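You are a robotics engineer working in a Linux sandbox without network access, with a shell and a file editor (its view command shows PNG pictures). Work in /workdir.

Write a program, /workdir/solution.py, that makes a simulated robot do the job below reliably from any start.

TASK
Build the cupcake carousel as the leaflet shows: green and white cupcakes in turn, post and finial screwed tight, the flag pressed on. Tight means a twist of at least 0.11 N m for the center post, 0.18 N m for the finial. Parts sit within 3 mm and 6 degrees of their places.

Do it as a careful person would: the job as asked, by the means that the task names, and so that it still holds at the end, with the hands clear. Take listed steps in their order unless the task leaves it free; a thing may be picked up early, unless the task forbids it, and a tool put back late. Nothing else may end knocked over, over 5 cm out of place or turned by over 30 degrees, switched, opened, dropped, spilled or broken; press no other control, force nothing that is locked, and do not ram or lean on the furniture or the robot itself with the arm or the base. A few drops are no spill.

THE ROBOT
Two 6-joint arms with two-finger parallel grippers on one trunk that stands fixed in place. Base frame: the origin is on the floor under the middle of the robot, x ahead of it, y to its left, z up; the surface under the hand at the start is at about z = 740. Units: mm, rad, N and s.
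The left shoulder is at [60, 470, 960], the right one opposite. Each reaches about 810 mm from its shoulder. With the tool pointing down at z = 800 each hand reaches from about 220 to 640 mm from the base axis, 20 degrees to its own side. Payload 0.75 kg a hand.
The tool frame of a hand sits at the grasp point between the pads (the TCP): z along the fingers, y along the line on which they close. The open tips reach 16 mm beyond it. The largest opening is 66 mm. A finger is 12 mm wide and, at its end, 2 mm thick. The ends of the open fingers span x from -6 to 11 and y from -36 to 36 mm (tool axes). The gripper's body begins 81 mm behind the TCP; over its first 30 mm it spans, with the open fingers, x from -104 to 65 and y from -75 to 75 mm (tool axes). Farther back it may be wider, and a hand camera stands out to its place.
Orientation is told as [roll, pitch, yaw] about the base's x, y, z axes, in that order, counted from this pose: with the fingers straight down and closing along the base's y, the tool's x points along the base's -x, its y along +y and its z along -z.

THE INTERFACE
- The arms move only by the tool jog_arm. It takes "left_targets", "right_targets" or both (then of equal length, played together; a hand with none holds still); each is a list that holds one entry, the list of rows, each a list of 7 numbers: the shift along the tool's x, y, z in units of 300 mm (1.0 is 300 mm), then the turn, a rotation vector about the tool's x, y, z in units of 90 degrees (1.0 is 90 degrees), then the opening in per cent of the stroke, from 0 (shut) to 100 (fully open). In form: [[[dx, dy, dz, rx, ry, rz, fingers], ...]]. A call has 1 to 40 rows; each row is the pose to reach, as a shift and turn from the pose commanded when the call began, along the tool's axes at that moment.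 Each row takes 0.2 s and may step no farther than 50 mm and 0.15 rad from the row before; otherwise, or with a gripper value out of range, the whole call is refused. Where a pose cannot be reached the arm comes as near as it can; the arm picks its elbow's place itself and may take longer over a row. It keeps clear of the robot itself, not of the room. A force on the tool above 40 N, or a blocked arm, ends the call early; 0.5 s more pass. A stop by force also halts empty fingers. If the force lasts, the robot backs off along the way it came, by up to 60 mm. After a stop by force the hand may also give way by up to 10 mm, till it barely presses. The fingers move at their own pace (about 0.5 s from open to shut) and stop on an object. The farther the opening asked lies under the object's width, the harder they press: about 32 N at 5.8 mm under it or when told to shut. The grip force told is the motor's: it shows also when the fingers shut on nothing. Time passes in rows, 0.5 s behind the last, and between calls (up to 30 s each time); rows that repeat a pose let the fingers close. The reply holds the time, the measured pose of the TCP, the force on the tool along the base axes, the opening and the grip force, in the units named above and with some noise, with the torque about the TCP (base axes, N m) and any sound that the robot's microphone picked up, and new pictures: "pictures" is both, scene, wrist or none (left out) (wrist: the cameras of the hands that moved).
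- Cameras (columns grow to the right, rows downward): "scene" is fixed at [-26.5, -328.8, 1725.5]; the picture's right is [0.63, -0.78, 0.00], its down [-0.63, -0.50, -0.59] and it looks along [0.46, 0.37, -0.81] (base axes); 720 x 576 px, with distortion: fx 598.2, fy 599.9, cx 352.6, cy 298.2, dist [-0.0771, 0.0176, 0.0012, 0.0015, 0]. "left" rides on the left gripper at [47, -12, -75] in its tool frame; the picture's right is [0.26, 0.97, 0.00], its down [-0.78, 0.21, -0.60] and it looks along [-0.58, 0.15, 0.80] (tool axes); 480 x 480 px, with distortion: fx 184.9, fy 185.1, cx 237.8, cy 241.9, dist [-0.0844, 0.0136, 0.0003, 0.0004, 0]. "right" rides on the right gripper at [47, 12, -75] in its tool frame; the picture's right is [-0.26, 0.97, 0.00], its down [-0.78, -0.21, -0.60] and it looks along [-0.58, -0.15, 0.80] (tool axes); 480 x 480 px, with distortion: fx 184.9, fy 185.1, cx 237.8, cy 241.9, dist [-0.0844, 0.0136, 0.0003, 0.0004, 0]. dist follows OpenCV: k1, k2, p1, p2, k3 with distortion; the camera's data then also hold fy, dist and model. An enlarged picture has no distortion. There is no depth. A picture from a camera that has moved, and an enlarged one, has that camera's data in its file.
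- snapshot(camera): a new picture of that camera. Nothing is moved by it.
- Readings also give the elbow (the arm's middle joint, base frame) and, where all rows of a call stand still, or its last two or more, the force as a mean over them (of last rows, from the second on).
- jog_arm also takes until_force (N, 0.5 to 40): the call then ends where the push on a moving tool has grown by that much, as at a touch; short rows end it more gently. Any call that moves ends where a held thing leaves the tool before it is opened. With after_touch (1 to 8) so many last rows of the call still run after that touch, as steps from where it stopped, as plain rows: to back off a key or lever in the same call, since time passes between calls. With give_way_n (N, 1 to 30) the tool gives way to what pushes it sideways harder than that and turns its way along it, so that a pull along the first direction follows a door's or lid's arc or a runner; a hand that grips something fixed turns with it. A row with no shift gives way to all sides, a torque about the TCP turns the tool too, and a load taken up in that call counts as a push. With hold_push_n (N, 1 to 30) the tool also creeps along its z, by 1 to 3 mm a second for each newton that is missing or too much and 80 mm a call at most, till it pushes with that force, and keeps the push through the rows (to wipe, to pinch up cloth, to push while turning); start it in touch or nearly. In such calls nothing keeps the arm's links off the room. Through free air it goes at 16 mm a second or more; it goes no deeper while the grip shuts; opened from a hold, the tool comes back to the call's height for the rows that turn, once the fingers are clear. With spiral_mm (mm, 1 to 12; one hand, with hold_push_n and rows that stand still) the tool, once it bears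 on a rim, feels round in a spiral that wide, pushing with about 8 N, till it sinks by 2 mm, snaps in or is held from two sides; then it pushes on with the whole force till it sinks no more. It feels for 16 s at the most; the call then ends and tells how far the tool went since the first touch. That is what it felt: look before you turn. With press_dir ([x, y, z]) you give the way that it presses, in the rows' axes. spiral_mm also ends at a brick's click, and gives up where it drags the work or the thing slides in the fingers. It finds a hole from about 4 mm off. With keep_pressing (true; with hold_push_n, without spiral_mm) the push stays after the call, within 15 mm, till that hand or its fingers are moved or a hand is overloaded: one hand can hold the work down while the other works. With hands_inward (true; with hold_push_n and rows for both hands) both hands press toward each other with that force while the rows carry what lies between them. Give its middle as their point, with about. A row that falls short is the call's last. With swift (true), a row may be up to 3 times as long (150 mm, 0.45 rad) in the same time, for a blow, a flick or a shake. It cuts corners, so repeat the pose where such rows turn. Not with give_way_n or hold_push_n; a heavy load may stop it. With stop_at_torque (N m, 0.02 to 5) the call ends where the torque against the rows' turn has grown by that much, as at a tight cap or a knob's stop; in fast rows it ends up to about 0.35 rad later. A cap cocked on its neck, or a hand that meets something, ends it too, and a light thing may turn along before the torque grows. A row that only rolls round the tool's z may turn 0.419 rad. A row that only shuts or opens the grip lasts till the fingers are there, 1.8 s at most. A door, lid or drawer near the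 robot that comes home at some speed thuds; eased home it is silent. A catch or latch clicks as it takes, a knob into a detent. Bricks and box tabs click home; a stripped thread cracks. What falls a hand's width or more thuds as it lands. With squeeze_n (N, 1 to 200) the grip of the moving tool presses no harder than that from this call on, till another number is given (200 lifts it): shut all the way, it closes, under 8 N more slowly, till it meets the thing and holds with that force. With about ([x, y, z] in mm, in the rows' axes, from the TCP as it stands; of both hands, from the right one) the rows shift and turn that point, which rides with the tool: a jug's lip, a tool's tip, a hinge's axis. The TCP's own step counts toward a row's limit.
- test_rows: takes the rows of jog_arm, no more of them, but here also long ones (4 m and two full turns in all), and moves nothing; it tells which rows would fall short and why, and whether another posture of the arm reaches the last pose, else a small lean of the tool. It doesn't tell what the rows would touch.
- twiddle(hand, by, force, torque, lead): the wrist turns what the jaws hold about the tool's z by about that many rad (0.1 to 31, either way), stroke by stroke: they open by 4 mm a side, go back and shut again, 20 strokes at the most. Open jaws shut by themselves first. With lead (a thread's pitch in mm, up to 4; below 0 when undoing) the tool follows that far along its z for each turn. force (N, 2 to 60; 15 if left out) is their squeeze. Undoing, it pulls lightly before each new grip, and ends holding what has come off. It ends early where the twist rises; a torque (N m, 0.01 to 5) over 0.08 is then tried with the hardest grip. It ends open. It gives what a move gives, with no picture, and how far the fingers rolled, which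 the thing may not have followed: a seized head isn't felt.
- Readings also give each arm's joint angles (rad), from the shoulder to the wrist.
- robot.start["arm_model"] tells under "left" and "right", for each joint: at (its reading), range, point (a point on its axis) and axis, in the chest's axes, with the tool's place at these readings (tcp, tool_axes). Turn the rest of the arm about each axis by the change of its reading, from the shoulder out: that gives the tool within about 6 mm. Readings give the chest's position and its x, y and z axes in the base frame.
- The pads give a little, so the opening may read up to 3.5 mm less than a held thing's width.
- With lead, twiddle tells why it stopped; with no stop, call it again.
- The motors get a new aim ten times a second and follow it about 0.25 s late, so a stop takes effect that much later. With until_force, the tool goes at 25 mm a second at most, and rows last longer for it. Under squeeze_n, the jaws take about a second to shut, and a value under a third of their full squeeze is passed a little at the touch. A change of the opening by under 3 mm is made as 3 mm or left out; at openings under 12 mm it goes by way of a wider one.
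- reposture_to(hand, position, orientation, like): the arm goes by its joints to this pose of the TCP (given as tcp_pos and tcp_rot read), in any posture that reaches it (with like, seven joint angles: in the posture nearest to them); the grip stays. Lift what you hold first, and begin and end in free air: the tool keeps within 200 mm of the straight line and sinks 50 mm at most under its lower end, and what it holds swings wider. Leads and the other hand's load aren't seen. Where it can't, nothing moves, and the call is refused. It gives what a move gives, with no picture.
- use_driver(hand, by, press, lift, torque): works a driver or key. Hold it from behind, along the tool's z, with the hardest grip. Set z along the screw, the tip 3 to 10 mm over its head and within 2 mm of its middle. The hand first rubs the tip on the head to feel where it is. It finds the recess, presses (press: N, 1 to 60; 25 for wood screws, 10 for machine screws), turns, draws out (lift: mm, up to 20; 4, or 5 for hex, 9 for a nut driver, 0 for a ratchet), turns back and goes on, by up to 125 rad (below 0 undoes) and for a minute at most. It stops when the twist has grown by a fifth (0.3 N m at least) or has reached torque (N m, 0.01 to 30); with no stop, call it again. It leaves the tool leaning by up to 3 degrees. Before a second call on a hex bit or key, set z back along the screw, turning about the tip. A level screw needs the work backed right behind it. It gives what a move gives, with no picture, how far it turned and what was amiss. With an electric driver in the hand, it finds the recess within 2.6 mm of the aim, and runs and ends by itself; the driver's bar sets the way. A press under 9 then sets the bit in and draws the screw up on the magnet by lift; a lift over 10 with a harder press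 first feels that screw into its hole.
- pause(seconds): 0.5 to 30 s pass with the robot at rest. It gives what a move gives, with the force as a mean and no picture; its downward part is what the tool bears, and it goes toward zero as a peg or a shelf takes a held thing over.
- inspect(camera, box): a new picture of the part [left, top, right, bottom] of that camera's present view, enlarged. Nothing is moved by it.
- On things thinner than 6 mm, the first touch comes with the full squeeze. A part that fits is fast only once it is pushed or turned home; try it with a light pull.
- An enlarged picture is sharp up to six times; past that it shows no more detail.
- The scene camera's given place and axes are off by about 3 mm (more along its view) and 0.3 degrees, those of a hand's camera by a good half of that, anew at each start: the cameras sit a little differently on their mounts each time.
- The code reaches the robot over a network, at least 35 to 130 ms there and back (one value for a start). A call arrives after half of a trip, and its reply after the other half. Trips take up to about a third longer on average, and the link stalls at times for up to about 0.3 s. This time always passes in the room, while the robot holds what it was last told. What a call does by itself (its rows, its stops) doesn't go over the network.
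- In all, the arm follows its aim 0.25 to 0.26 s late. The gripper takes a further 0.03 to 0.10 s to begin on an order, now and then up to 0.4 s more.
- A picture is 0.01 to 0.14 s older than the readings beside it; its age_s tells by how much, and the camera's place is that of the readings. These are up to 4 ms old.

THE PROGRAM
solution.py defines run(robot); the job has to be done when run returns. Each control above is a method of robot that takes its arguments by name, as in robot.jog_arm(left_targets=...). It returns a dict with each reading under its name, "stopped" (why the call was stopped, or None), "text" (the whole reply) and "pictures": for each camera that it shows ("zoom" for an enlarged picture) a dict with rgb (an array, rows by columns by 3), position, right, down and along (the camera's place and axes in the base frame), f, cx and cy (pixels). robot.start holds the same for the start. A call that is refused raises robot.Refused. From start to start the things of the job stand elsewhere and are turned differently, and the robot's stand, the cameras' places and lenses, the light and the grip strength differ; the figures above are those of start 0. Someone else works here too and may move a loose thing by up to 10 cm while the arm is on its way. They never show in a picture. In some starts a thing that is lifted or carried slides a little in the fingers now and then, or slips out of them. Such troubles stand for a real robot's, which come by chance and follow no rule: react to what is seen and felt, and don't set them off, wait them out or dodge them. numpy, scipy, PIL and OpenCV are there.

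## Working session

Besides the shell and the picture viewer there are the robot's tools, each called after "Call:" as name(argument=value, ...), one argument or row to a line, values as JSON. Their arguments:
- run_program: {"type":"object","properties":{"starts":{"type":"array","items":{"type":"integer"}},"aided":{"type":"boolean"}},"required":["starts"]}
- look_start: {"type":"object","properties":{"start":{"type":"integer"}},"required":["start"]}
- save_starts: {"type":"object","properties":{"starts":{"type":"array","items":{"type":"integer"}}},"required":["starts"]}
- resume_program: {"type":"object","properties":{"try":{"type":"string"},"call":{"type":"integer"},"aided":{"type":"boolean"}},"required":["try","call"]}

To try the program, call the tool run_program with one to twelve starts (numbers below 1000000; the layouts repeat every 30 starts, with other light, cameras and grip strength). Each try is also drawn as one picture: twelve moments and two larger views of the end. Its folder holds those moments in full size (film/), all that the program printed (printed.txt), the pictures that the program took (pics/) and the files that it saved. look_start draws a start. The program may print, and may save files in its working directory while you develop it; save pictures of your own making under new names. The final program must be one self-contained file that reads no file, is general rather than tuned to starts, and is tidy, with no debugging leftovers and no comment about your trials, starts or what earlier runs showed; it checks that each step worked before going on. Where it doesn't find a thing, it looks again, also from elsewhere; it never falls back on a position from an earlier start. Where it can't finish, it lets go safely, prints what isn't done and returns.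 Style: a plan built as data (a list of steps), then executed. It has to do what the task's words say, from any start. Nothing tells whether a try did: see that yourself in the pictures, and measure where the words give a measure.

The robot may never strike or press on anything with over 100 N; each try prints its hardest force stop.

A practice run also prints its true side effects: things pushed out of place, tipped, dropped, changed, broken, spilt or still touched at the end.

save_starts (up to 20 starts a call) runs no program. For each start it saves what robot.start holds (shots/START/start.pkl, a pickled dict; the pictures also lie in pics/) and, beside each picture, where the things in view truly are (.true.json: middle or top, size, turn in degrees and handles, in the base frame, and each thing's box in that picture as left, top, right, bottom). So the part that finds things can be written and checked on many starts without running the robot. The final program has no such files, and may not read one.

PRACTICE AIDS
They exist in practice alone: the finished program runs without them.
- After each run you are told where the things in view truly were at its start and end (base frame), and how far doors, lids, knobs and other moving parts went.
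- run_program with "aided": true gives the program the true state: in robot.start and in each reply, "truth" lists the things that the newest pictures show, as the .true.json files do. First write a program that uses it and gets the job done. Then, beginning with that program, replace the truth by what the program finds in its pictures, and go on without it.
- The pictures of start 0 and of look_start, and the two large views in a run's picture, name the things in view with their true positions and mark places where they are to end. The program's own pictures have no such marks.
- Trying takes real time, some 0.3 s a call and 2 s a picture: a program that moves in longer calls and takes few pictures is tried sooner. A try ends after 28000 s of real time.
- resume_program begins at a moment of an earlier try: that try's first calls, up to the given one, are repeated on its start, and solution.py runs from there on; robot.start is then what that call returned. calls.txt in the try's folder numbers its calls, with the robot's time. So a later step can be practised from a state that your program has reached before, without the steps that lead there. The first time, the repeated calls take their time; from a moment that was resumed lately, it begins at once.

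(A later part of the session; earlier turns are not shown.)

```bash
cd /workdir; cat dev/c_kin.py dev/d_parts.py dev/e_find.py
```

```text
# ---------------------------------------------------------------- an arm's chain and bulk

UPPER_ARM, FOREARM, HAND_LENGTH = np.array([59.55, 0, 300.0]), 300.0, 199.75
FLANGE_TO_TOOL = np.array([[0, 0, 1.0], [0, 1, 0], [-1, 0, 0]])
JOINTS = [0, 1, 3, 4, 5, 6]
FULL_GAP = 66.0
EYE, GAZE = np.array([47.0, 0, -75]), np.array([-0.59, 0, 0.81])  # a hand's camera, roughly, in the tool's axes


def box_edges(middle, sizes, rotation=np.eye(3)):
    """Small balls (x, y, z, radius) along the edges of a box."""
    ticks = [np.linspace(3 - size / 2, size / 2 - 3, int(size / 16) + 2) for size in sizes]
    points = np.array(list(itertools.product(*ticks)))
    points = points[np.isclose(np.abs(points), np.array(sizes) / 2 - 3).sum(1) > 1]
    return np.c_[points @ rotation.T + middle, np.full(len(points), 4.0)]


# Balls (x, y, z, radius) in the tool's axes. A finger's y counts from its pad; the hand is the left one.
FINGER = np.array([(side * (half - size) + 2, y, z, size) for z, half, thick, size in (
    (14.5, 6, 3, 1.5), (6, 8.5, 5, 2.5), (-6, 12.5, 10, 3), (-19, 17, 14.5, 3), (-33, 22, 19, 3), (-48, 28, 22, 4))
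    for side in (-1, 1) for y in {size, thick - size}], float)
HAND = [np.vstack([box_edges((0, 0, -79.5), (40, 150, 27)), [(0, y, -80, 17) for y in (-56, -28, 0, 28, 56)]]),
        np.vstack([box_edges((-85, 0, -119), (42, 43, 26), about(1, 25 * DEG)),
                   [(-40, 0, -118, 15), (-56, 0, -122, 16), (-85, 0, -119, 17)]]),
        np.array([(0, 0, z, 36) for z in (-118, -145, -172, -200)]),
        np.vstack([box_edges((53, -14, -83), (21, 21, 20), swing(Z, unit(np.array([-0.58, 0.15, 0.8])))),
                   [(32, -8, -87, 9)]])]
STAR = unit(np.array([way for way in itertools.product((-1.0, 0, 1), repeat=3) if any(way)]))


class Kinematics:
    """One arm's chain. Angles are waist, shoulder, elbow, forearm roll, wrist and hand roll."""

    def __init__(self, start, side):
        model = start["arm_model"][side]
        self.shoulder = np.array(model["point"][1]) + np.round(start["chest position"])
        mirror = np.sign(model["axis"][0][2])
        self.signs = np.array([mirror, 1, 1, mirror, 1, mirror])
        self.low, self.high = np.array(model["range"])[JOINTS].T

    def chain(self, angles):
        """The tool's pose, with a point on each joint's axis and that axis."""
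        links = [0 * X, UPPER_ARM, 0 * X, FOREARM * X, 0 * X, HAND_LENGTH * X]
        angles = angles * self.signs - np.array([0, 0, np.pi / 2, 0, 0, 0])
        position, rotation, points, axes = self.shoulder + 0 * angles[..., :3], np.eye(3), [], []
        for joint, axis in enumerate((2, 1, 1, 0, 1, 0)):
            rotation = rotation @ about(axis, angles[..., joint])
            points.append(position)
            axes.append(rotation[..., axis] * self.signs[joint])
            position = position + rotation @ links[joint]
        return frame(position, rotation @ FLANGE_TO_TOOL), np.stack(points, -2), np.stack(axes, -2)

    def pose(self, angles):
        return self.chain(angles)[0]

    def jacobian(self, angles):
        pose, points, axes = self.chain(angles)
        return np.c_[np.cross(axes, pose[:3, 3] - points), axes].T

    def solve(self, poses):
        """Joint angles for tool poses. Out of reach, the arm is stretched and has no leeway."""
        wrist = poses[..., :3, 3] - HAND_LENGTH * poses[..., :3, 2] - self.shoulder
        upper, span, kink = length(UPPER_ARM), length(wrist), np.arctan2(UPPER_ARM[0], UPPER_ARM[2])
        rise = np.arccos(np.clip((upper ** 2 + span ** 2 - FOREARM ** 2) / (2 * upper * span), -1, 1))
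        bend = np.arccos(np.clip((span ** 2 - upper ** 2 - FOREARM ** 2) / (2 * upper * FOREARM), -1, 1))
        waist, shoulder, elbow = heading(wrist), np.arccos(wrist[..., 2] / span) - rise - kink, bend + kink
        forearm = about(2, waist) @ about(1, shoulder + elbow - np.pi / 2)
        rest = np.swapaxes(forearm, -1, -2) @ poses[..., :3, :3] @ FLANGE_TO_TOOL.T
        roll, spin = np.arctan2(rest[..., 1, 0], -rest[..., 2, 0]), np.arctan2(rest[..., 0, 1], rest[..., 0, 2])
        return np.stack([waist, shoulder, elbow, roll, np.arccos(np.clip(rest[..., 0, 0], -1, 1)), spin], -1) * self.signs

    def leeway(self, angles):
        """How far the joints are from their ends and from a stretched elbow or wrist, in rad."""
        low = np.maximum(self.low, [-2, -1.2, 0.42, -2.0, 0.17, -3])
        high = np.minimum(self.high, [2, 1.2, 2.75, 2.0, 2.2, 3])
        return np.minimum(angles - low, high - angles).min(-1)

    def travel(self, starts, ends):
        """A measure in mm of how far the hand moves between joint angles."""
        return np.maximum(length(self.pose(starts)[..., :3, 3] - self.pose(ends)[..., :3, 3]), 200 * length(ends - starts))

    def hand(self, gap):
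        """The hand's pieces as balls in the tool's axes; the camera is the last."""
        finger = FINGER + [0, gap / 2, 0, 0]
        return [piece * [1, np.sign(self.shoulder[1]), 1, 1] for piece in [finger, finger * [1, -1, 1, 1], *HAND]]

    def balls(self, angles, gap, load=np.zeros((0, 4))):
        """Middles and radii of balls that cover the forearm, the hand and what it holds."""
        poses, points, _ = self.chain(angles)
        tool = np.vstack([*self.hand(gap), load])
        shares = np.linspace(0.17, 1, 6)[:, None]
        forearm = points[..., 4:5, :] * (1 - shares) + points[..., 2:3, :] * shares
        return np.concatenate([carry(poses, tool[:, :3]), forearm], -2), np.r_[tool[:, 3], np.full(6, 42)]


# ---------------------------------------------------------------- the parts (z counts from a part's foot)

TABLE = 740.0
SIXTHS = np.arange(6) * 60 * DEG
SOCKETS, RINGS = 100 * level(SIXTHS), 67 * level(SIXTHS + 30 * DEG)


@dataclass(frozen=True, eq=False)
class Kind:
    name: str
    shape: Shape
    solids: list  # cylinders (x, y, radius, foot, top) that cover it
    probes: list  # points (x, y, z, material) that show its colours
    stand: float = TABLE  # the height of its foot where it waits
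    holds: tuple = ()  # heights at which it may be taken, each with how far beyond the TCP that point then lies
    width: float = 0.0  # its width there
    squeeze: float = 200.0
    weight: float = 0.3
    period: float = 0.0  # the turn that maps it on itself; 0 if it is round
    lying: tuple = ()  # the height of its middle and the slant of its axis when it lies on its side
    play: float = 7.0  # the room left beside each finger when it is taken

    @property
    def soft(self):
        return self.squeeze < 7

    @property
    def slender(self):
        return self.solids[0][2] < 0.15 * max(top for *_, top in self.solids)


def edge(points, material, inside):
    """Marks along a line where a patch of a material ends; inside is a point of that patch."""
    points = np.array(points, float)
    middles, tangents = (points[1:] + points[:-1]) / 2, unit(np.diff(points, axis=0))
    outward = unit(np.cross(tangents, np.cross(middles - inside, tangents)))
    return np.c_[middles, tangents, outward, np.full(len(middles), material)]


def ring(radius, height, material, offset=0.0):
    return [(x, y, height, material) for x, y, _ in radius * level(SIXTHS + offset)]


def canopy_marks():
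    marks = []
    for angle, hole in zip(SIXTHS, SOCKETS + 15 * Z):
        marks.append(edge(hole + 4.6 * level(np.linspace(0, 2 * np.pi, 30)), HOLE, hole))
        border = np.linspace(86 * X + 15.3 * Z, 22 * X + 49.6 * Z, 70)
        inside = carry(spun(angle + 30 * DEG), border[35])
        marks += [edge(carry(spun(angle + side * DEG), border), GREEN, inside) for side in (15, 45)]
    return np.vstack(marks)


def cupcake(name, frosting, cake):
    shape = Shape([(0, 0, WHITE, [(0, 0), (15.2, 0), (20.6, 22), (0, 22)]),
                   (0, 0, cake, [(0, 22), (20.6, 22), (21.1, 24.5), (19.6, 28.5), (14, 32.5), (0, 32.5)]),
                   (0, 0, frosting, [(0, 33), (15.7, 33), (17.2, 36), (15.5, 41), (4, 53), (0, 53)])],
                  roughness=0.7)
    probes = ring(7, 44, frosting) + ring(33, 0, WOOD)[::2]
    return Kind(name, shape, [(0, 0, 21, 0, 34), (0, 0, 16, 34, 53)], probes, holds=((25, 3), (26, 10)), width=42, squeeze=2.5,
                weight=0.2, lying=(20, 103 * DEG))


BASE = Kind(
    "base",
    Shape([(0, 0, WHITE, [(0, -15), (114.6, -15), (114.6, -1.5), (113.1, 0), (0, 0)])]
          + [(x, y, BRASS, [(17, 0), (19.1, 0), (22.85, 8.1), (20.45, 8.1), (17, 0), (19.1, 0)]) for x, y, _ in RINGS]
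          + [(x, y, BRASS, [(0, 0), (7.65, 0), (7.65, 17.6), (6.95, 18.3), (0, 18.3)]) for x, y, _ in SOCKETS]),
    [(0, 0, 115, -20, 0)] + [(x, y, 23, 0, 8) for x, y, _ in RINGS] + [(x, y, 8, 0, 18) for x, y, _ in SOCKETS],
    ring(30, 0, WHITE) + ring(104, 0, WHITE, 30 * DEG) + ring(100, 12, BRASS) + ring(87, 5, BRASS, 30 * DEG),
    stand=760, period=60 * DEG)
POST = Kind(
    "center post",
    Shape([(0, 0, BRASS, [(0, 0), (9.9, 0), (9.9, 153), (5.9, 153), (5.9, 173.5), (4.6, 175), (0, 175)]),
           (0, 0, STEEL, [(0, 175), (4, 175), (4, 182.4), (3.2, 183.2), (0, 183.2)])]),
    [(0, 0, 10, 0, 153), (0, 0, 6, 153, 183)], [(0, 0, z, BRASS) for z in (15, 50, 85, 120, 145, 162)],
    stand=750, holds=((135, 0), (110, 8)), width=20, weight=2.0, lying=(10, 90 * DEG))
DRUM = Kind(
    "drum",
    Shape([(0, 0, GREEN, [(0, 0), (20.8, 0), (20.8, 7), (18.5, 9), (0, 9)]),
           (0, 0, MIRROR, [(0, 9), (19.5, 9), (19.5, 111), (0, 111)]),
           (0, 0, GREEN, [(0, 111), (18.5, 111), (20.8, 113), (20.8, 120), (0, 120)])]),
    [(0, 0, 21, 0, 120)], ring(16, 119, GREEN) + ring(19, 4, GREEN)[::2],
    holds=((95, 0), (60, 4), (110, 8)), width=40, squeeze=20, weight=0.8, lying=(21, 90 * DEG))
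GREEN_CUPCAKE, WHITE_CUPCAKE = cupcake("green cupcake", GREEN, CAKE), cupcake("white cupcake", WHITE, DARK)
POLE = Kind(
    "pole",
    Shape([(0, 0, BRASS, [(0, 0), (1, 0), (2.6, 1.3), (3.5, 4), (3.5, 16), (5.65, 16), (5.65, 116), (3.5, 116),
                          (3.5, 128), (2.6, 130.7), (1, 132), (0, 132)])]),
    [(0, 0, 6, 0, 132)], [(0, 0, z, BRASS) for z in (25, 45, 65, 85, 105, 120)],
    stand=744, holds=((100, 3), (80, 12)), width=11.5, weight=0.5, lying=(6, 90 * DEG))
CANOPY = Kind(
    "canopy",
    Shape([(0, 0, WHITE, [(0, 12), (115.3, 12), (115.3, 15), (88, 15), (17.8, 50), (0, 50)]),
           (0, 0, BRASS, [(0, 50), (17.8, 50), (17.8, 68), (0, 68)])], canopy_marks()),
    [(0, 0, 116, 0, 16), (0, 0, 82, 16, 24), (0, 0, 66, 24, 32), (0, 0, 50, 32, 40), (0, 0, 34, 40, 47),
     (0, 0, 18, 47, 68)],
    [(0, 0, 62, BRASS)] * 2 + ring(68, 25, GREEN, 30 * DEG) + ring(68, 25, WHITE) + ring(105, 15, WHITE, 30 * DEG),
    holds=((61, 8),), width=36, weight=2.0, period=60 * DEG)
FINIAL = Kind(
    "finial",
    Shape([(0, 0, BRASS, [(0, 0), (13.1, 0), (13.1, 8.9), (10.2, 9.4), (10.2, 10.1), (11.9, 11.6), (13.6, 14.7),
                          (13.6, 17.5), (11.6, 22.4), (2.5, 26.6), (2.5, 35), (1.3, 36.8), (0, 36.8)])]),
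    [(0, 0, 13.5, 0, 24), (0, 0, 3, 24, 37)], [(0, 0, 12, BRASS)] + ring(8, 5, BRASS)[::2] + ring(8, 17, BRASS)[1::2],
    holds=((16, 6),), width=27, weight=0.6, lying=(13.4, 83 * DEG), play=5.5)
FLAG = Kind(
    "flag",
    Shape([(0, 0, PALE, [(0, 0), (6.5, 0), (6.5, 15), (2.15, 18), (2.15, 54.4), (3, 56.9), (1, 60), (0, 60)])],
          np.vstack([edge(np.linspace((3, 0, z), (37.5, 0, 43), 35), ORANGE, (14, 0, 43)) for z in (33.2, 52.8)]),
          roughness=0.35),
    [(0, 0, 6.5, 0, 17), (0, 0, 3, 17, 60), (10, 0, 5, 35, 52), (20, 0, 5, 38, 49), (32, 0, 5, 41, 46)],
    [(0, 0, 11, WHITE), (8, 0, 43, ORANGE), (0, 0, 6, WHITE), (16, 0, 43, ORANGE)] + ring(16, 0, WOOD)[::2],
    stand=750, holds=((12, 8), (9, 12)), width=13, weight=0.1, period=2 * np.pi, lying=(6.2, 94 * DEG))
STOCK = {CANOPY: 1, DRUM: 1, POST: 1, POLE: 6, GREEN_CUPCAKE: 3, WHITE_CUPCAKE: 3, FLAG: 1, FINIAL: 1}


# ---------------------------------------------------------------- finding parts

class Placed:
    """A pose that rides on a parent's and that a fit may change."""

    def __init__(self, offset=np.eye(4), parent=None):
        self.offset, self.parent, self.change = offset, parent, np.zeros(6)

    @property
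    def pose(self):
        local = self.offset @ nudge(self.change)
        return local if self.parent is None else self.parent.pose @ local

    def ride_on(self, parent, pose=None):
        pose = self.pose if pose is None else pose
        self.parent, self.change[:] = parent, 0
        self.offset = pose if parent is None else inverse(parent.pose) @ pose

    def keep_change(self):
        self.ride_on(self.parent)


class Part(Placed):
    def __init__(self, kind, pose):
        super().__init__(pose)
        self.kind, self.done = kind, False
        self.squash = np.eye(4)  # how the fingers deform it
        self.caught = False  # by a thread or a push fit, so that it can't be lifted
        self.fast = False  # screwed tight or snapped on

    @property
    def lying(self):
        return slant(self.pose) > 45 * DEG

    @property
    def middle(self):
        return carry(self.pose, self.kind.shape.middle)

    def freedom(self, shift, rise=0.0, tilt=0.0, spin=0.15):
        """How far its pose may be off, as an unknown of a fit."""
        lying = self.lying and self.parent is None
        up = np.arange(3) == (np.abs(self.pose[2, :2]).argmax() if lying else 2)
        turns = np.where(up, spin, tilt + 0.05 * lying) * [1, 1, bool(self.kind.period)]
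        return self.change, [*np.where(up, rise + 2 * lying, shift), *turns]

    def gap_to(self, others):
        """The room between it and other parts, roughly."""
        own = balls_of(self.kind)
        return (distances(carry(self.pose, own[:, :3]), solids_of(others)) - own[:, 3:]).min(initial=1000)

    def hull(self):
        return carry(self.pose, np.vstack([(x, y, z) + radius * level(np.arange(12) * 30 * DEG)
                                           for x, y, radius, *ends in self.kind.solids for z in ends]))


@functools.lru_cache(None)
def balls_of(kind):
    """Balls (x, y, z, radius) that stand for a part: rings of them for a wide piece, a row for a slim one."""
    balls = []
    for x, y, radius, foot, top in kind.solids:
        inset = min(radius, (top - foot) / 2)
        heights = np.linspace(foot + inset, top - inset, int((top - foot) / (radius + 8)) + 1)
        if radius < 25:
            balls += [(x, y, z, radius) for z in heights]
        else:
            count = int(radius / 4)
            rim = (radius - 9) * level(np.arange(count) * 2 * np.pi / count)
            balls += [(x + dx, y + dy, z, 9) for z in heights for dx, dy, _ in rim]
    return np.array(balls, float)


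def solids_of(parts):
    """Rows of middle, axis, radius and half length of the cylinders that cover the parts."""
    return np.array([(*carry(pose, (x, y, (foot + top) / 2)), *pose[:3, 2], radius, (top - foot) / 2)
                     for part in parts for pose in [part.pose]
                     for x, y, radius, foot, top in part.kind.solids]).reshape(-1, 8)


def distances(points, solids):
    """From each point to each cylinder; below zero inside it."""
    middles, axes = solids[:, :3], solids[:, 3:6]
    along = points @ axes.T - (middles * axes).sum(1)
    square = (points ** 2).sum(-1)[..., None] - 2 * points @ middles.T + (middles ** 2).sum(1) - along ** 2
    side, end = np.sqrt(np.maximum(square, 0)) - solids[:, 6], np.abs(along) - solids[:, 7]
    return np.hypot(np.maximum(side, 0), np.maximum(end, 0)) + np.minimum(np.maximum(side, end), 0)


def resting_poses(kind, lying):
    """The ways in which a kind may rest on the table's point (0, 0)."""
    if lying:
        height, tilt = kind.lying
        count = 12 if kind.shape.radius < 40 else 36
        sides = spun(np.array([90, -90] if kind is FLAG else [0]) * DEG)
        return (spun(np.arange(count) * 2 * np.pi / count) @ frame(Z * (TABLE + height), about(1, tilt))
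                @ frame(-kind.shape.middle) @ sides[:, None]).reshape(-1, 4, 4)
    count = {0: 1, 60 * DEG: 8}.get(kind.period, 18)
    return spun(np.arange(count) * kind.period / count) @ frame(Z * kind.stand)


def likeness(views, fresh, kind, rest, places):
    """How well the colours fit a kind at each of these places, from 0 to 1; only fresh pixels count."""
    probes = [probe for probe in kind.probes if probe[3] != WOOD or slant(rest) < 0.1]
    backs = [inverse(view.pose) for view in views]
    total, alive = np.zeros(len(places)), np.arange(len(places))
    for count, (*point, material) in enumerate(probes, 1):
        votes, seen = 0.02, 0.1
        for view, back, unexplained in zip(views, backs, fresh):
            local = np.float32(carry(back, places[alive] + carry(rest, point)))
            pixels = view.pixels(local)
            weight = view.sees(pixels, unexplained) * np.minimum(view.focal[0] / length(local), 1) ** 2
            votes, seen = votes + view.sample(view.map(material, True), pixels) * weight / 1000, seen + weight
        total[alive] += votes / seen
        alive = alive[total[alive] > 0.3 * count - 0.06 * (count - 1) ** 1.2 - 0.05]
    return total / len(probes)


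def find(views, kind, count, known, area, lying=False):
    """The likeliest parts of a kind that the views show in an area, besides the known ones, with their scores."""
    step = 7 if kind.shape.wide else 5
    (x0, y0), (x1, y1) = area
    places = np.array(np.meshgrid(np.arange(x0, x1, step), np.arange(y0, y1, step), 0.0)).reshape(3, -1).T
    fresh = [view.open.copy() for view in views]
    for (view, unexplained), part in itertools.product(zip(views, fresh), known):
        view.mask(part.hull(), unexplained)
    rests = resting_poses(kind, lying)
    scores = np.array([likeness(views, fresh, kind, rest, places) for rest in rests])
    best, candidates = scores.max(0), []
    for _ in range(60):
        index = best.argmax()
        if best[index] < 0.25 or len(candidates) >= 2 * count + 5 or sum(score > 0.45 for score, _ in candidates) > count:
            break
        ways = scores[:, index].argmax() - np.arange(0, len(rests), 2 if len(rests) < 15 else len(rests) // 2)
        parts = [Part(kind, frame(places[index]) @ rests[way]) for way in ways]
        if parts[0].gap_to(known) > -8:
            sharpest = sorted(views, key=lambda view: -view.sharpness(places[index] + TABLE * Z))[:6]
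            rated = [(agreement(fit(sharpest, [part], [part.freedom(8)], (7, 3, 2), known)[:, 0]), part) for part in parts]
            match, part = max(rated, key=lambda pair: pair[0])
            candidates.append((match * np.sqrt(best[index]), part))
        best[length(places - places[index]) < max(kind.solids[0][2], 14)] = 0
    found = []
    for score, part in sorted(candidates, key=lambda pair: -pair[0]):
        if part.gap_to([*known, *(other for _, other in found)]) > -5:
            part.keep_change()
            found.append((score, part))
    return found[:count]
```

```bash
cd /workdir; cat dev/f_arm.py dev/g_plan.py
```

```text
# ---------------------------------------------------------------- cameras and arms

class Trouble(Exception):
    """A step did not go as planned."""


class Lost(Trouble):
    """Something is not where it was."""


class Hemmed(Trouble):
    """No hand gets at a part."""


def told_pose(picture):
    axes = np.c_[picture["right"], picture["down"], picture["along"]]
    return frame(picture["position"], Rotation.from_matrix(axes).as_matrix())


class Camera:
    """The scene camera, or one that rides on an arm."""

    def __init__(self, robot, name, arm=None):
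        self.robot, self.name, self.arm = robot, name, arm
        self.tint, self.errors = np.array([1.12, 1.0, 0.9]), np.zeros(6)
        self.mount = told_pose(robot.start["pictures"][name])
        if arm:
            self.mount = inverse(arm.chain.pose(arm.angles)) @ self.mount
        self.lens = View(robot.start["pictures"][name], self)

    def pose_at(self, angles):
        return (self.arm.pose_at(angles) if self.arm else np.eye(4)) @ self.mount @ nudge(self.errors)

    def box_round(self, points):
        """The part of the picture that shows these points."""
        size = self.lens.size
        pixels = self.lens.pixels(carry(inverse(self.pose_at(self.arm and self.arm.angles)), points))
        low, high = np.clip([pixels.min(0), pixels.max(0)], 0, size)
        half = size * np.clip(((high - low) / size).max(), 1 / 6, 1) / 2
        middle = np.clip((low + high) / 2, half, size - half)
        return np.r_[middle - half, middle + half].round().astype(int).tolist()

    def shoot(self, arms, points=None):
        """A view of all there is, or an enlarged one of some points, with the arms in it left out."""
        box = None if points is None else self.box_round(points)
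        if box is None or box[2] - box[0] > 0.8 * self.lens.size[0]:
            picture = self.robot.snapshot(camera=self.name)["pictures"][self.name]
        else:
            picture = self.robot.inspect(camera=self.name, box=box)["pictures"]["zoom"]
        if self.arm:
            self.arm.angles = self.arm.chain.solve(told_pose(picture) @ inverse(self.mount))
        view = View(picture, self)
        for arm in arms:
            for body in arm.bodies(arm.angles)[:3 if arm is self.arm else None]:
                view.screen(body)
        return view


GIVE = np.array([4.0, 3.2, 2.75, 18.0, 15.0, 15.0]) / 1000  # rad for each N m on a joint
FRICTION = np.array([5.1, 4.0, 5.0, 1.8, 1.6, 5.8]) / 1000  # rad by which an unloaded joint trails its aim
NEAR_ENOUGH = np.array([1.2, 1.2, 1.5, 2.5, 2.5, 4.0]) / 1000  # a joint that is off by less is left to stick


class Arm:
    """Drives one arm along joint paths, making up for its sag, its friction and the errors of its readings."""

    def __init__(self, robot, side):
        self.robot, self.side, self.chain = robot, side, Kinematics(robot.start, side)
        self.errors, self.trim, self.drift = np.zeros(12), np.zeros(6), np.zeros(6)
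        self.grip, self.load, self.opening, self.push = Placed(parent=self), None, FULL_GAP, 0.0
        self.heard, self.trail = "", collections.deque(maxlen=24)
        self.read(robot.start)
        self.aim, self.parking, self.camera = self.angles, self.angles, Camera(robot, side, self)

    def read(self, reply):
        self.reply, self.gap = reply, reply[self.side + "_finger_gap"]
        self.heard += str(reply.get("heard") or "")
        axes = Rotation.from_euler("xyz", reply[self.side + "_tcp_rot"]).as_matrix() @ TOOL_DOWN
        self.angles = self.chain.solve(frame(reply[self.side + "_tcp_pos"], axes))

    def footing(self):
        return frame(self.chain.shoulder) @ nudge(self.errors[6:]) @ frame(-self.chain.shoulder)

    def pose_at(self, angles):
        return self.footing() @ self.chain.pose(angles + self.errors[:6]) @ nudge(self.trim)

    @property
    def pose(self):
        return self.pose_at(self.angles)

    def solve(self, poses):
        return self.chain.solve(inverse(self.footing()) @ poses @ inverse(nudge(self.trim))) - self.errors[:6]

    def centre_grip(self):
        """Takes a held part to be midway between the pads again; only along them can it slide and swing."""
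        self.grip.ride_on(self, self.pose @ nudge(change_of(inverse(self.pose) @ self.grip.pose) * [1, 0, 1, 0, 1, 0]))

    def sight(self, target, bearing, lean, height):
        """Joint angles with the TCP at a height from which the hand's camera looks at a point."""
        tool = frame(rotation=tool_axes(heading(target - self.chain.shoulder) + bearing, lean))
        camera = tool @ self.camera.mount
        distance = (target[2] - height - camera[2, 3]) / camera[2, 2]
        return self.solve(frame(target - carry(camera, distance * Z)) @ tool)

    def balls(self, angles, gap=None, loaded=True):
        load = np.zeros((0, 4))
        if self.load and loaded:
            load = balls_of(self.load.kind).copy()
            load[:, :3] = carry(inverse(self.pose) @ self.load.pose, load[:, :3])
        middles, radii = self.chain.balls(angles + self.errors[:6], self.gap if gap is None else gap, load)
        return carry(self.footing(), middles), radii

    def bodies(self, angles):
        """Points whose hulls cover the fingers, the rest of the hand and the two links."""
        joints = carry(self.footing(), self.chain.chain(angles + self.errors[:6])[1])
        pieces = [np.c_[carry(self.pose_at(angles), piece[:, :3]), piece[:, 3]] for piece in self.chain.hand(self.gap)]
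        pieces += [np.c_[joints[ends], [48, 48]] for ends in ([1, 2], [2, 4])]
        return [(piece[:, None, :3] + piece[:, 3:, None] * STAR).reshape(-1, 3) for piece in pieces]

    def sag(self, angles, push=0.0):
        """How far the joints give way to the weights, and to pressing down with so many N."""
        poses, points, axes = self.chain.chain(angles)
        weights = [(7.8, points[..., 1:3, :].mean(-2), 2), (6.9, points[..., 3:5, :].mean(-2), 4),
                   (7.8, carry(poses, [(-10, 0, -120)])[..., 0, :], 6),
                   ((self.load.kind.weight if self.load else 0) - push, poses[..., :3, 3], 6)]
        return GIVE * sum(np.cross(axes, points - place[..., None, :])[..., 2] * np.expand_dims(weight, -1) / 1000
                          * (np.arange(6) < joints) for weight, place, joints in weights)

    def lag(self):
        """How far the joints are held back by friction and by what the hand meets."""
        return self.aim + self.sag(self.angles, self.push) + self.drift - self.angles

    def settle_aim(self):
        """Gives the arm a known aim where it stands."""
        self.aim, self.push = self.angles - self.sag(self.angles), 0.0
        pose = self.chain.pose(self.aim)
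        turns = Rotation.from_matrix(pose[:3, :3] @ TOOL_DOWN).as_euler("xyz")
        self.read(self.robot.reposture_to(hand=self.side, position=pose[:3, 3].tolist(), orientation=turns.tolist(),
                                          like=np.insert(self.aim, 2, 0).tolist()))

    def send(self, aims, **options):
        """Plays joint aims as rows, in as many calls as they need."""
        aims, rows = list(aims), []
        while aims:
            back, last = inverse(self.chain.pose(self.aim)), self.aim
            while aims and len(rows) < 40:
                step = change_of(inverse(self.chain.pose(last)) @ self.chain.pose(aims[0]))
                if length(step[:3]) > 46 or length(step[3:]) > 0.14:
                    aims.insert(0, (last + aims[0]) / 2)
                    continue
                last = aims.pop(0)
                row = change_of(back @ self.chain.pose(last)) / np.repeat([300, np.pi / 2], 3)
                rows.append([*row.tolist(), float(np.clip(100 * self.opening / FULL_GAP, 0, 100))])
            self.aim = last
            self.read(self.robot.jog_arm(**{self.side + "_targets": [rows]}, pictures="none", **options))
            rows = []
            reason, short = self.reply["stopped"], "out of reach" in self.reply["text"]
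            if reason or short:
                self.settle_aim()
                raise Lost(f"the {self.side} arm was stopped: {reason}") if reason else Trouble("a pose was out of reach")

    def follow(self, path, push=0.0, rest=0, **options):
        """Goes through joint angles, one a row, aiming ahead of each joint by its friction."""
        aims, there, self.push = [], self.angles, np.ravel(push)[-1]
        for angles, sag in zip(path, self.sag(np.array(path), push)):
            friction = FRICTION + 0.4 * np.abs(sag)
            ahead = angles + friction * np.clip((angles - there) / NEAR_ENOUGH, -1, 1)
            aims.append(ahead - sag - self.drift)
            there = np.clip(there, ahead - friction, ahead + friction)
        self.send(aims + aims[-1:] * rest, **options)
        return self.angles - there

    def paced(self, corners, speed):
        """Rows along straight lines in joint space that start and end gently; speed is in mm a second."""
        corners = np.array(corners)
        dense = np.vstack([corners[:1]] + [np.linspace(a, b, 9)[1:] for a, b in zip(corners, corners[1:])])
        way = np.r_[0, np.cumsum(self.chain.travel(dense[:-1], dense[1:]) + 1e-6)]
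        count = int(way[-1] / (0.2 * speed)) + 2
        steps = np.minimum(np.minimum(np.arange(count) + 1, 0.5 * (count - np.arange(count))), 2)
        return np.array([np.interp(way[-1] * np.cumsum(steps) / steps.sum(), way, joint) for joint in dense.T]).T

    def line_to(self, *poses, speed=60.0, **options):
        line = np.vstack([blend(start, end, 4) for start, end in zip([self.pose, *poses], poses)])
        return self.follow(self.paced([self.angles, *self.solve(line)], speed), **options)

    def set_fingers(self, opening, squeeze=200.0):
        """Opens or shuts the fingers while the arm keeps its aim."""
        self.opening = min(opening, FULL_GAP)
        self.send([self.aim] * (3 if opening else 8 if squeeze < 8 else 5), squeeze_n=float(squeeze))

    def home_in(self, pose, point=np.zeros(3), within=1.0, tries=4):
        """Corrects the arm till a point (tool axes) is where this pose puts it. Returns what is left, in mm."""
        for attempt in range(tries + 1):
            miss = length(carry(self.pose, point) - carry(pose, point))
            if attempt == tries or (miss < within and length(change_of(inverse(self.pose) @ pose)[3:]) < 0.015 * within):
                return miss
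            self.drift = np.clip(self.drift + 0.3 * self.follow([self.solve(pose)]), -0.008, 0.008)


# ---------------------------------------------------------------- planning

BEARINGS = np.arange(48) * 7.5 * DEG
LEANS = np.array([-95, -80, -65, -55, -45, -37, -30, -23, -15, 0, 12, 22, 30, 37, 44, 51, 58, 65, 72, 80, 95]) * DEG
BACK_OFF = frame(-45 * Z)
EASY = 0.3
LEDGE = np.array([182, 837])  # x and z of the front edge of the robot's own platform


@dataclass(frozen=True)
class Fitting:
    """How a part goes onto its seat."""
    lips: tuple = (4.0,)  # the heights over the seat at which it may catch
    pushes: tuple = ()  # N, one after the other till it is home
    period: float = 0.0  # the turn that maps the seat on itself
    slack: float = 0.0  # how high it stands till it is screwed or snapped on
    within: float = 2.2  # how high it may seem to stand when it is home
    funnel: float = 0.0  # by how many mm more than others it may seem off, as its seat centres it
    twist: float = 0.0  # N m that it is screwed on with


class Seat(Placed):
    """Where a part goes."""

    def __init__(self, offset, parent=None, fitting=Fitting()):
        super().__init__(offset, parent)
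        self.fitting, self.depth, self.slack, self.period = fitting, fitting.lips[0], fitting.slack, fitting.period

    def beside(self, part):
        return length(part.pose[:2, 3] - self.pose[:2, 3])

    def over(self, part):
        return part.pose[2, 3] - self.pose[2, 3]

    def spin(self, part):
        return heading((inverse(self.pose) @ part.pose)[:3, 0])

    def holds(self, part, aside, height, tilt):
        """Whether a part is within so many mm, sideways and upward, and so many degrees of its place."""
        funnel = self.fitting.funnel
        return self.beside(part) < aside + funnel and -5 < self.over(part) < height and slant(part.pose) < (tilt + 3 * funnel) * DEG

    def bears(self, part):
        """Whether a part stands on it, though it may not be home yet."""
        return self.holds(part, 3, self.slack + self.fitting.within + 1.2 + self.fitting.funnel, 9 if self.slack else 5.5)

    def has(self, part):
        """Whether a part is all the way down on it."""
        return self.holds(part, 2.6, self.fitting.within, 5)

    def takes(self, part):
        """Whether a part is as far down on it as putting it there can get it."""
        return part.caught or self.bears(part) if self.slack else self.has(part)

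    def keeps(self, part):
        """Whether a part is home and, if it has to be, fast."""
        return part.fast if self.slack else self.has(part)


@functools.lru_cache(None)
def grips_on(kind):
    """Tool poses in a part's axes, by hold and lean and then by bearing, with a cost for each hold and lean."""
    grips = np.array([frame(Z * height, tool_axes(0.0, lean)) @ frame(-Z * short)
                      for height, short in kind.holds for lean in LEANS])
    costs = np.array([0.06 * rank + 0.12 * (short > 10.5) + 0.06 * np.abs(LEANS - 25 * DEG)
                      for rank, (_, short) in enumerate(kind.holds)]).ravel()
    foot_in_sight = (unit(-carry(grips, EYE[None])[:, 0]) * (grips[:, :3, :3] @ GAZE)).sum(1) > np.cos(48 * DEG)
    return spun(BEARINGS) @ grips[:, None], (costs + 0.2 * ~foot_in_sight)[:, None]


def best_link(kind, taking, placing, period):
    """From the ease of each grip at two places: the worth of the best carry between them, its ease and its grip."""
    grips, costs = grips_on(kind)
    step = max(1, round(period / BEARINGS[1]))
    placing = np.max([np.roll(placing, shift, 1) for shift in range(0, len(BEARINGS), step)], 0)
    ease = np.minimum(taking, placing)
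    worth = ease + 0.1 * (taking + placing) - costs
    best = np.unravel_index(worth.argmax(), worth.shape)
    return worth[best], ease[best], grips[best]


class Room:
    """Knows what stands where, and finds grips and ways that keep clear of it."""

    def __init__(self, arms):
        self.arms, self.parts, self.fixtures, self.free_spots = arms, [], np.zeros((0, 8)), np.zeros((0, 3))
        self.wall = 700.0  # the y up to which there is room on the left
        self.daring = 0.0  # by how many mm a grip may come closer to things than is comfortable
        self.whim, self.dice = 0.0, np.random.default_rng(0)  # how much chance is mixed into the choice of a grip

    def loose(self, kind):
        return [part for part in self.parts if part.kind is kind and not part.done]

    def other(self, arm):
        return self.arms[arm is self.arms[0]]

    def bulk(self, arm, angles, margin=0.0):
        """Cylinders that cover an arm's forearm and hand."""
        middles, sizes = arm.balls(np.atleast_2d(angles))
        return np.array([(*middle, *Z, size + margin, size + margin)
                         for row in middles for middle, size in zip(row, sizes) if size > 8])

    def solids(self, without=()):
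        columns = [(*arm.chain.shoulder - 160 * Z, *Z, 95, 200) for arm in self.arms]
        return np.vstack([self.fixtures, columns, solids_of(part for part in self.parts if part not in without)])

    def clearance(self, arm, angles, gap=None, loaded=True, solids=None):
        """The least room around an arm at each of these joint angles, up to 40 mm."""
        if solids is None:
            solids = np.vstack([self.solids([arm.load]), self.bulk(self.other(arm), self.other(arm).angles, 18)])
        middles, radii = arm.balls(angles, gap, loaded)
        beyond = middles[..., ::2] - LEDGE
        ledge = length(np.maximum(beyond, 0)) + np.minimum(beyond.max(-1), 0)
        table = middles[..., 2] - TABLE + 3.5 * (radii < 2)  # the fingertips may skim it
        room = np.min([table, self.wall - middles[..., 1], 830 + middles[..., 1], ledge], 0) - radii
        points, axes = middles.reshape(-1, 3), solids[:, 3:6]
        reach = solids[:, 6:7] * np.sqrt(np.maximum(1 - axes ** 2, 0)) + solids[:, 7:8] * np.abs(axes) + 60
        near = ((solids[:, :3] + reach > points.min(0)) & (solids[:, :3] - reach < points.max(0))).all(1)
        for block in np.array_split(solids[near], near.sum() * len(points) // 200000 + 1):
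            if len(block):
                room = np.minimum(room, distances(np.float32(middles), np.float32(block)).min(-1) - radii)
        return np.minimum(room.min(-1), 40)

    def route(self, arm, goal, margin, tipping, scatter):
        """Corners in joint space of a way to a goal that keeps a margin and tips a load by so much at most."""
        ends, gap = np.array([arm.angles, goal]), max(arm.gap, arm.opening)
        poses, tight = arm.pose_at(ends), self.clearance(arm, ends, gap) - 1.5
        plumb = unit(poses[:, 2, :3].sum(0))
        upright = np.cos(min(np.arccos(min(poses[0, 2, :3] @ plumb, 1)) + tipping, np.pi)) if arm.load else -1

        def clear(angles):
            away = arm.chain.travel(angles[:, None], ends)
            room = self.clearance(arm, angles, gap) >= np.minimum((tight + 0.008 * margin * away).min(1), margin)
            return room & (arm.pose_at(angles)[:, 2, :3] @ plumb >= upright)

        @functools.lru_cache(None)
        def joined(first, second):
            line = np.linspace(nodes[first], nodes[second], int(spans[first, second] / 12) + 3)[1:-1]
            return all(clear(line[start::4]).all() for start in (2, 0, 1, 3) if start < len(line))

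        anchors = np.vstack([poses, blend(*poses, 2)[:1]])
        inward = unit((arm.chain.shoulder - anchors[:, :3, 3]) * [1, 1, 0])
        nodes = np.vstack([arm.solve(frame(up * Z + back * inward) @ anchors)
                           for up in (0, 35, 80, 140, 220) for back in (0, 50, 120, 200)][1:]
                          + [arm.solve(poses @ frame(-back * Z)) for back in (40, 100)] + [arm.parking])
        seeds = np.vstack([nodes, np.repeat(ends, 10, 0)])
        nodes = np.vstack([nodes, *arm.trail] + [seeds + self.dice.normal(0, spread, seeds.shape) for spread in scatter])
        nodes = nodes[arm.chain.leeway(nodes) > 0.03]
        nodes = np.vstack([ends, nodes[clear(nodes)]])
        spans = arm.chain.travel(nodes[:, None], nodes)
        costs = 20 + spans + spans ** 2 * (len(scatter) - 1) / 600
        for _ in range(400):
            before, way = dijkstra(costs, indices=0, return_predecessors=True)[1], [1]
            if before[1] < 0:
                break
            while way[-1]:
                way.append(before[way[-1]])
            blocked = [leg for leg in zip(way, way[1:]) if not joined(*leg)]
            if not blocked:
                return nodes[way[::-1]]
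            for leg in blocked:
                costs[leg] = costs[leg[::-1]] = np.inf

    def go(self, arm, goal, speed=160.0, alone=False):
        """Takes an arm to a goal; if the other one is in the way, that is parked first."""
        other = self.other(arm)
        crowded = self.clearance(arm, goal, solids=self.bulk(other, other.angles, 18)) < 15
        for margin, tipping, scatter in ((16, 0.55, [0.15]), (16, 1.0, [0.15, 0.3]), *[(9, 2.5, [0.07, 0.15, 0.3, 0.5])] * 3):
            if crowded and not alone and other.chain.travel(other.angles, other.parking) > 20:
                try:
                    self.go(other, other.parking, alone=True)
                except Trouble:
                    self.go(arm, arm.parking, alone=True)
                    self.go(other, other.parking, alone=True)
            corners = self.route(arm, goal, margin, tipping, scatter)
            if corners is not None:
                arm.drift[:] = 0
                arm.trail.extend(corners)
                return arm.follow(arm.paced(corners, speed * margin / 16))
            crowded = True
        raise Trouble(f"the {arm.side} arm has no free way")

    def ease(self, arm, part, pose, tools, depth, gap):
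        """How comfortably a hand gets to, from and up from a part with each tool pose: 1 is well, below 0 not at all."""
        shape, tools = tools.shape[:-2], tools.reshape(-1, 4, 4)
        stages = [tools, tools @ BACK_OFF, tools @ frame(BACK_OFF[:3, 3] / 2)]
        stages += [raised(tools, height) for height in np.linspace(0, depth + 12, 2 + int(depth / 40))[1:]]
        angles = arm.solve(np.array(stages))
        ease = np.minimum(arm.chain.leeway(angles).min(0) / 0.22, 1)
        ease[np.abs(angles - angles[0]).max((0, 2)) > 0.5 + depth / 200] = -1
        around, own = self.solids([part]), solids_of([Part(part.kind, pose)]) - np.repeat([0, 2], [6, 2])
        for stage, joints in enumerate(angles):
            able = np.flatnonzero(ease > 0)
            solids = np.vstack([around, own]) if stage < 3 else around
            for batch in np.array_split(able, len(able) // 100 + 1) if len(able) else ():
                room = self.clearance(arm, joints[batch], min(gap, FULL_GAP), False, solids) + self.daring
                ease[batch] = np.minimum(ease[batch], np.interp(room, [-20, 0, 2.5, 5, 9, 20], [-1, 0, 0.35, 0.7, 0.9, 1]))
        awkward = (0.1 + 0.2 * part.kind.shape.wide) * np.arccos(np.clip(-tools[:, 2, 2], -1, 1)) ** 2
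        awkward += 0.04 * angles[0, :, 3] ** 2
        return (ease / (1 + awkward)).reshape(shape)

    def ease_at(self, arm, part, pose, depth=16.0):
        """The ease of every grip on a part in a pose."""
        ease = self.ease(arm, part, pose, pose @ grips_on(part.kind)[0], depth, part.kind.width + 2 * part.kind.play)
        return ease * (1 - self.whim * self.dice.random((len(ease), 1)))

    def placing(self, arm, seat):
        """The easiest tool pose that puts what an arm holds on a seat, with its ease."""
        grip, spins = inverse(arm.load.pose) @ arm.pose, np.arange(0, 2 * np.pi - 0.01, seat.period or BEARINGS[1])
        start = 0 if seat.period else seat.spin(arm.load)
        tools = seat.pose @ spun(start + spins) @ grip
        ease = self.ease(arm, arm.load, seat.pose, tools, seat.depth, arm.load.kind.width + 10)
        best = (ease + 0.3 * arm.chain.leeway(arm.solve(tools)).clip(-1, 0.5) + 0.02 * np.cos(spins)).argmax()
        return ease[best], tools[best]

    def rests(self, part, sockets):
        """Places where a part may wait for another grip."""
        if part.kind is POLE:
            return [seat for seat in sockets if Part(POLE, seat.pose).gap_to(set(self.parts) - {part, seat.parent}) > 0]
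        room = distances(self.free_spots + 12 * Z, self.solids([part])).min(1) - part.kind.solids[0][2]
        worth = np.minimum(room, 70) - 0.25 * np.max([length(self.free_spots - arm.chain.shoulder) for arm in self.arms], 0)
        spots = []
        while len(spots) < 3 and (room > 20).any():
            spots.append(self.free_spots[np.where(room > 20, worth, -np.inf).argmax()])
            room[length(self.free_spots - spots[-1]) < 90] = 0
        seats = [Seat(frame(spot)) for spot in spots]
        if part.lying:
            rests = resting_poses(part.kind, True)
            seats += [Seat(frame(spot - TABLE * Z) @ rest) for spot in spots[:2] for rest in rests[::len(rests) // 6]]
        return seats

    def choose(self, parts, seat, sockets):
        """Which arm takes which part with which grip, and where to: the seat, or a rest on the way to it."""
        kind = parts[0].kind
        placing = {arm: self.ease_at(arm, parts[0], seat.pose, seat.depth) for arm in self.arms}
        taking = {(arm, part): self.ease_at(arm, part, part.pose) for arm in self.arms for part in parts}
        plans = [(*best_link(kind, table, placing[arm], seat.period), arm, part, seat)
                 for (arm, part), table in taking.items()]
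        if max(plan[1] for plan in plans) < 2 * EASY:
            part = max(parts, key=lambda part: max(taking[arm, part].max() for arm in self.arms))
            for rest in self.rests(part, sockets):
                there = {arm: self.ease_at(arm, part, rest.pose) for arm in self.arms}
                onward = max(best_link(kind, there[arm], placing[arm], seat.period)[:2] for arm in self.arms)
                detour = EASY + 0.4 * (kind.slender and not rest.parent and slant(rest.pose) < 0.1)
                for arm in self.arms:
                    worth, ease, grip = best_link(kind, taking[arm, part], there[arm], 0.0)
                    plans.append((min(worth, onward[0]) - detour, min(ease, onward[1]), grip, arm, part, rest))
        _, ease, grip, arm, part, stop = max(plans, key=lambda plan: (plan[1] > 0, plan[0]))
        if ease <= 0:
            raise Hemmed(f"no hand can bring a {kind.name} to its place")
        return arm, part, grip, stop
```

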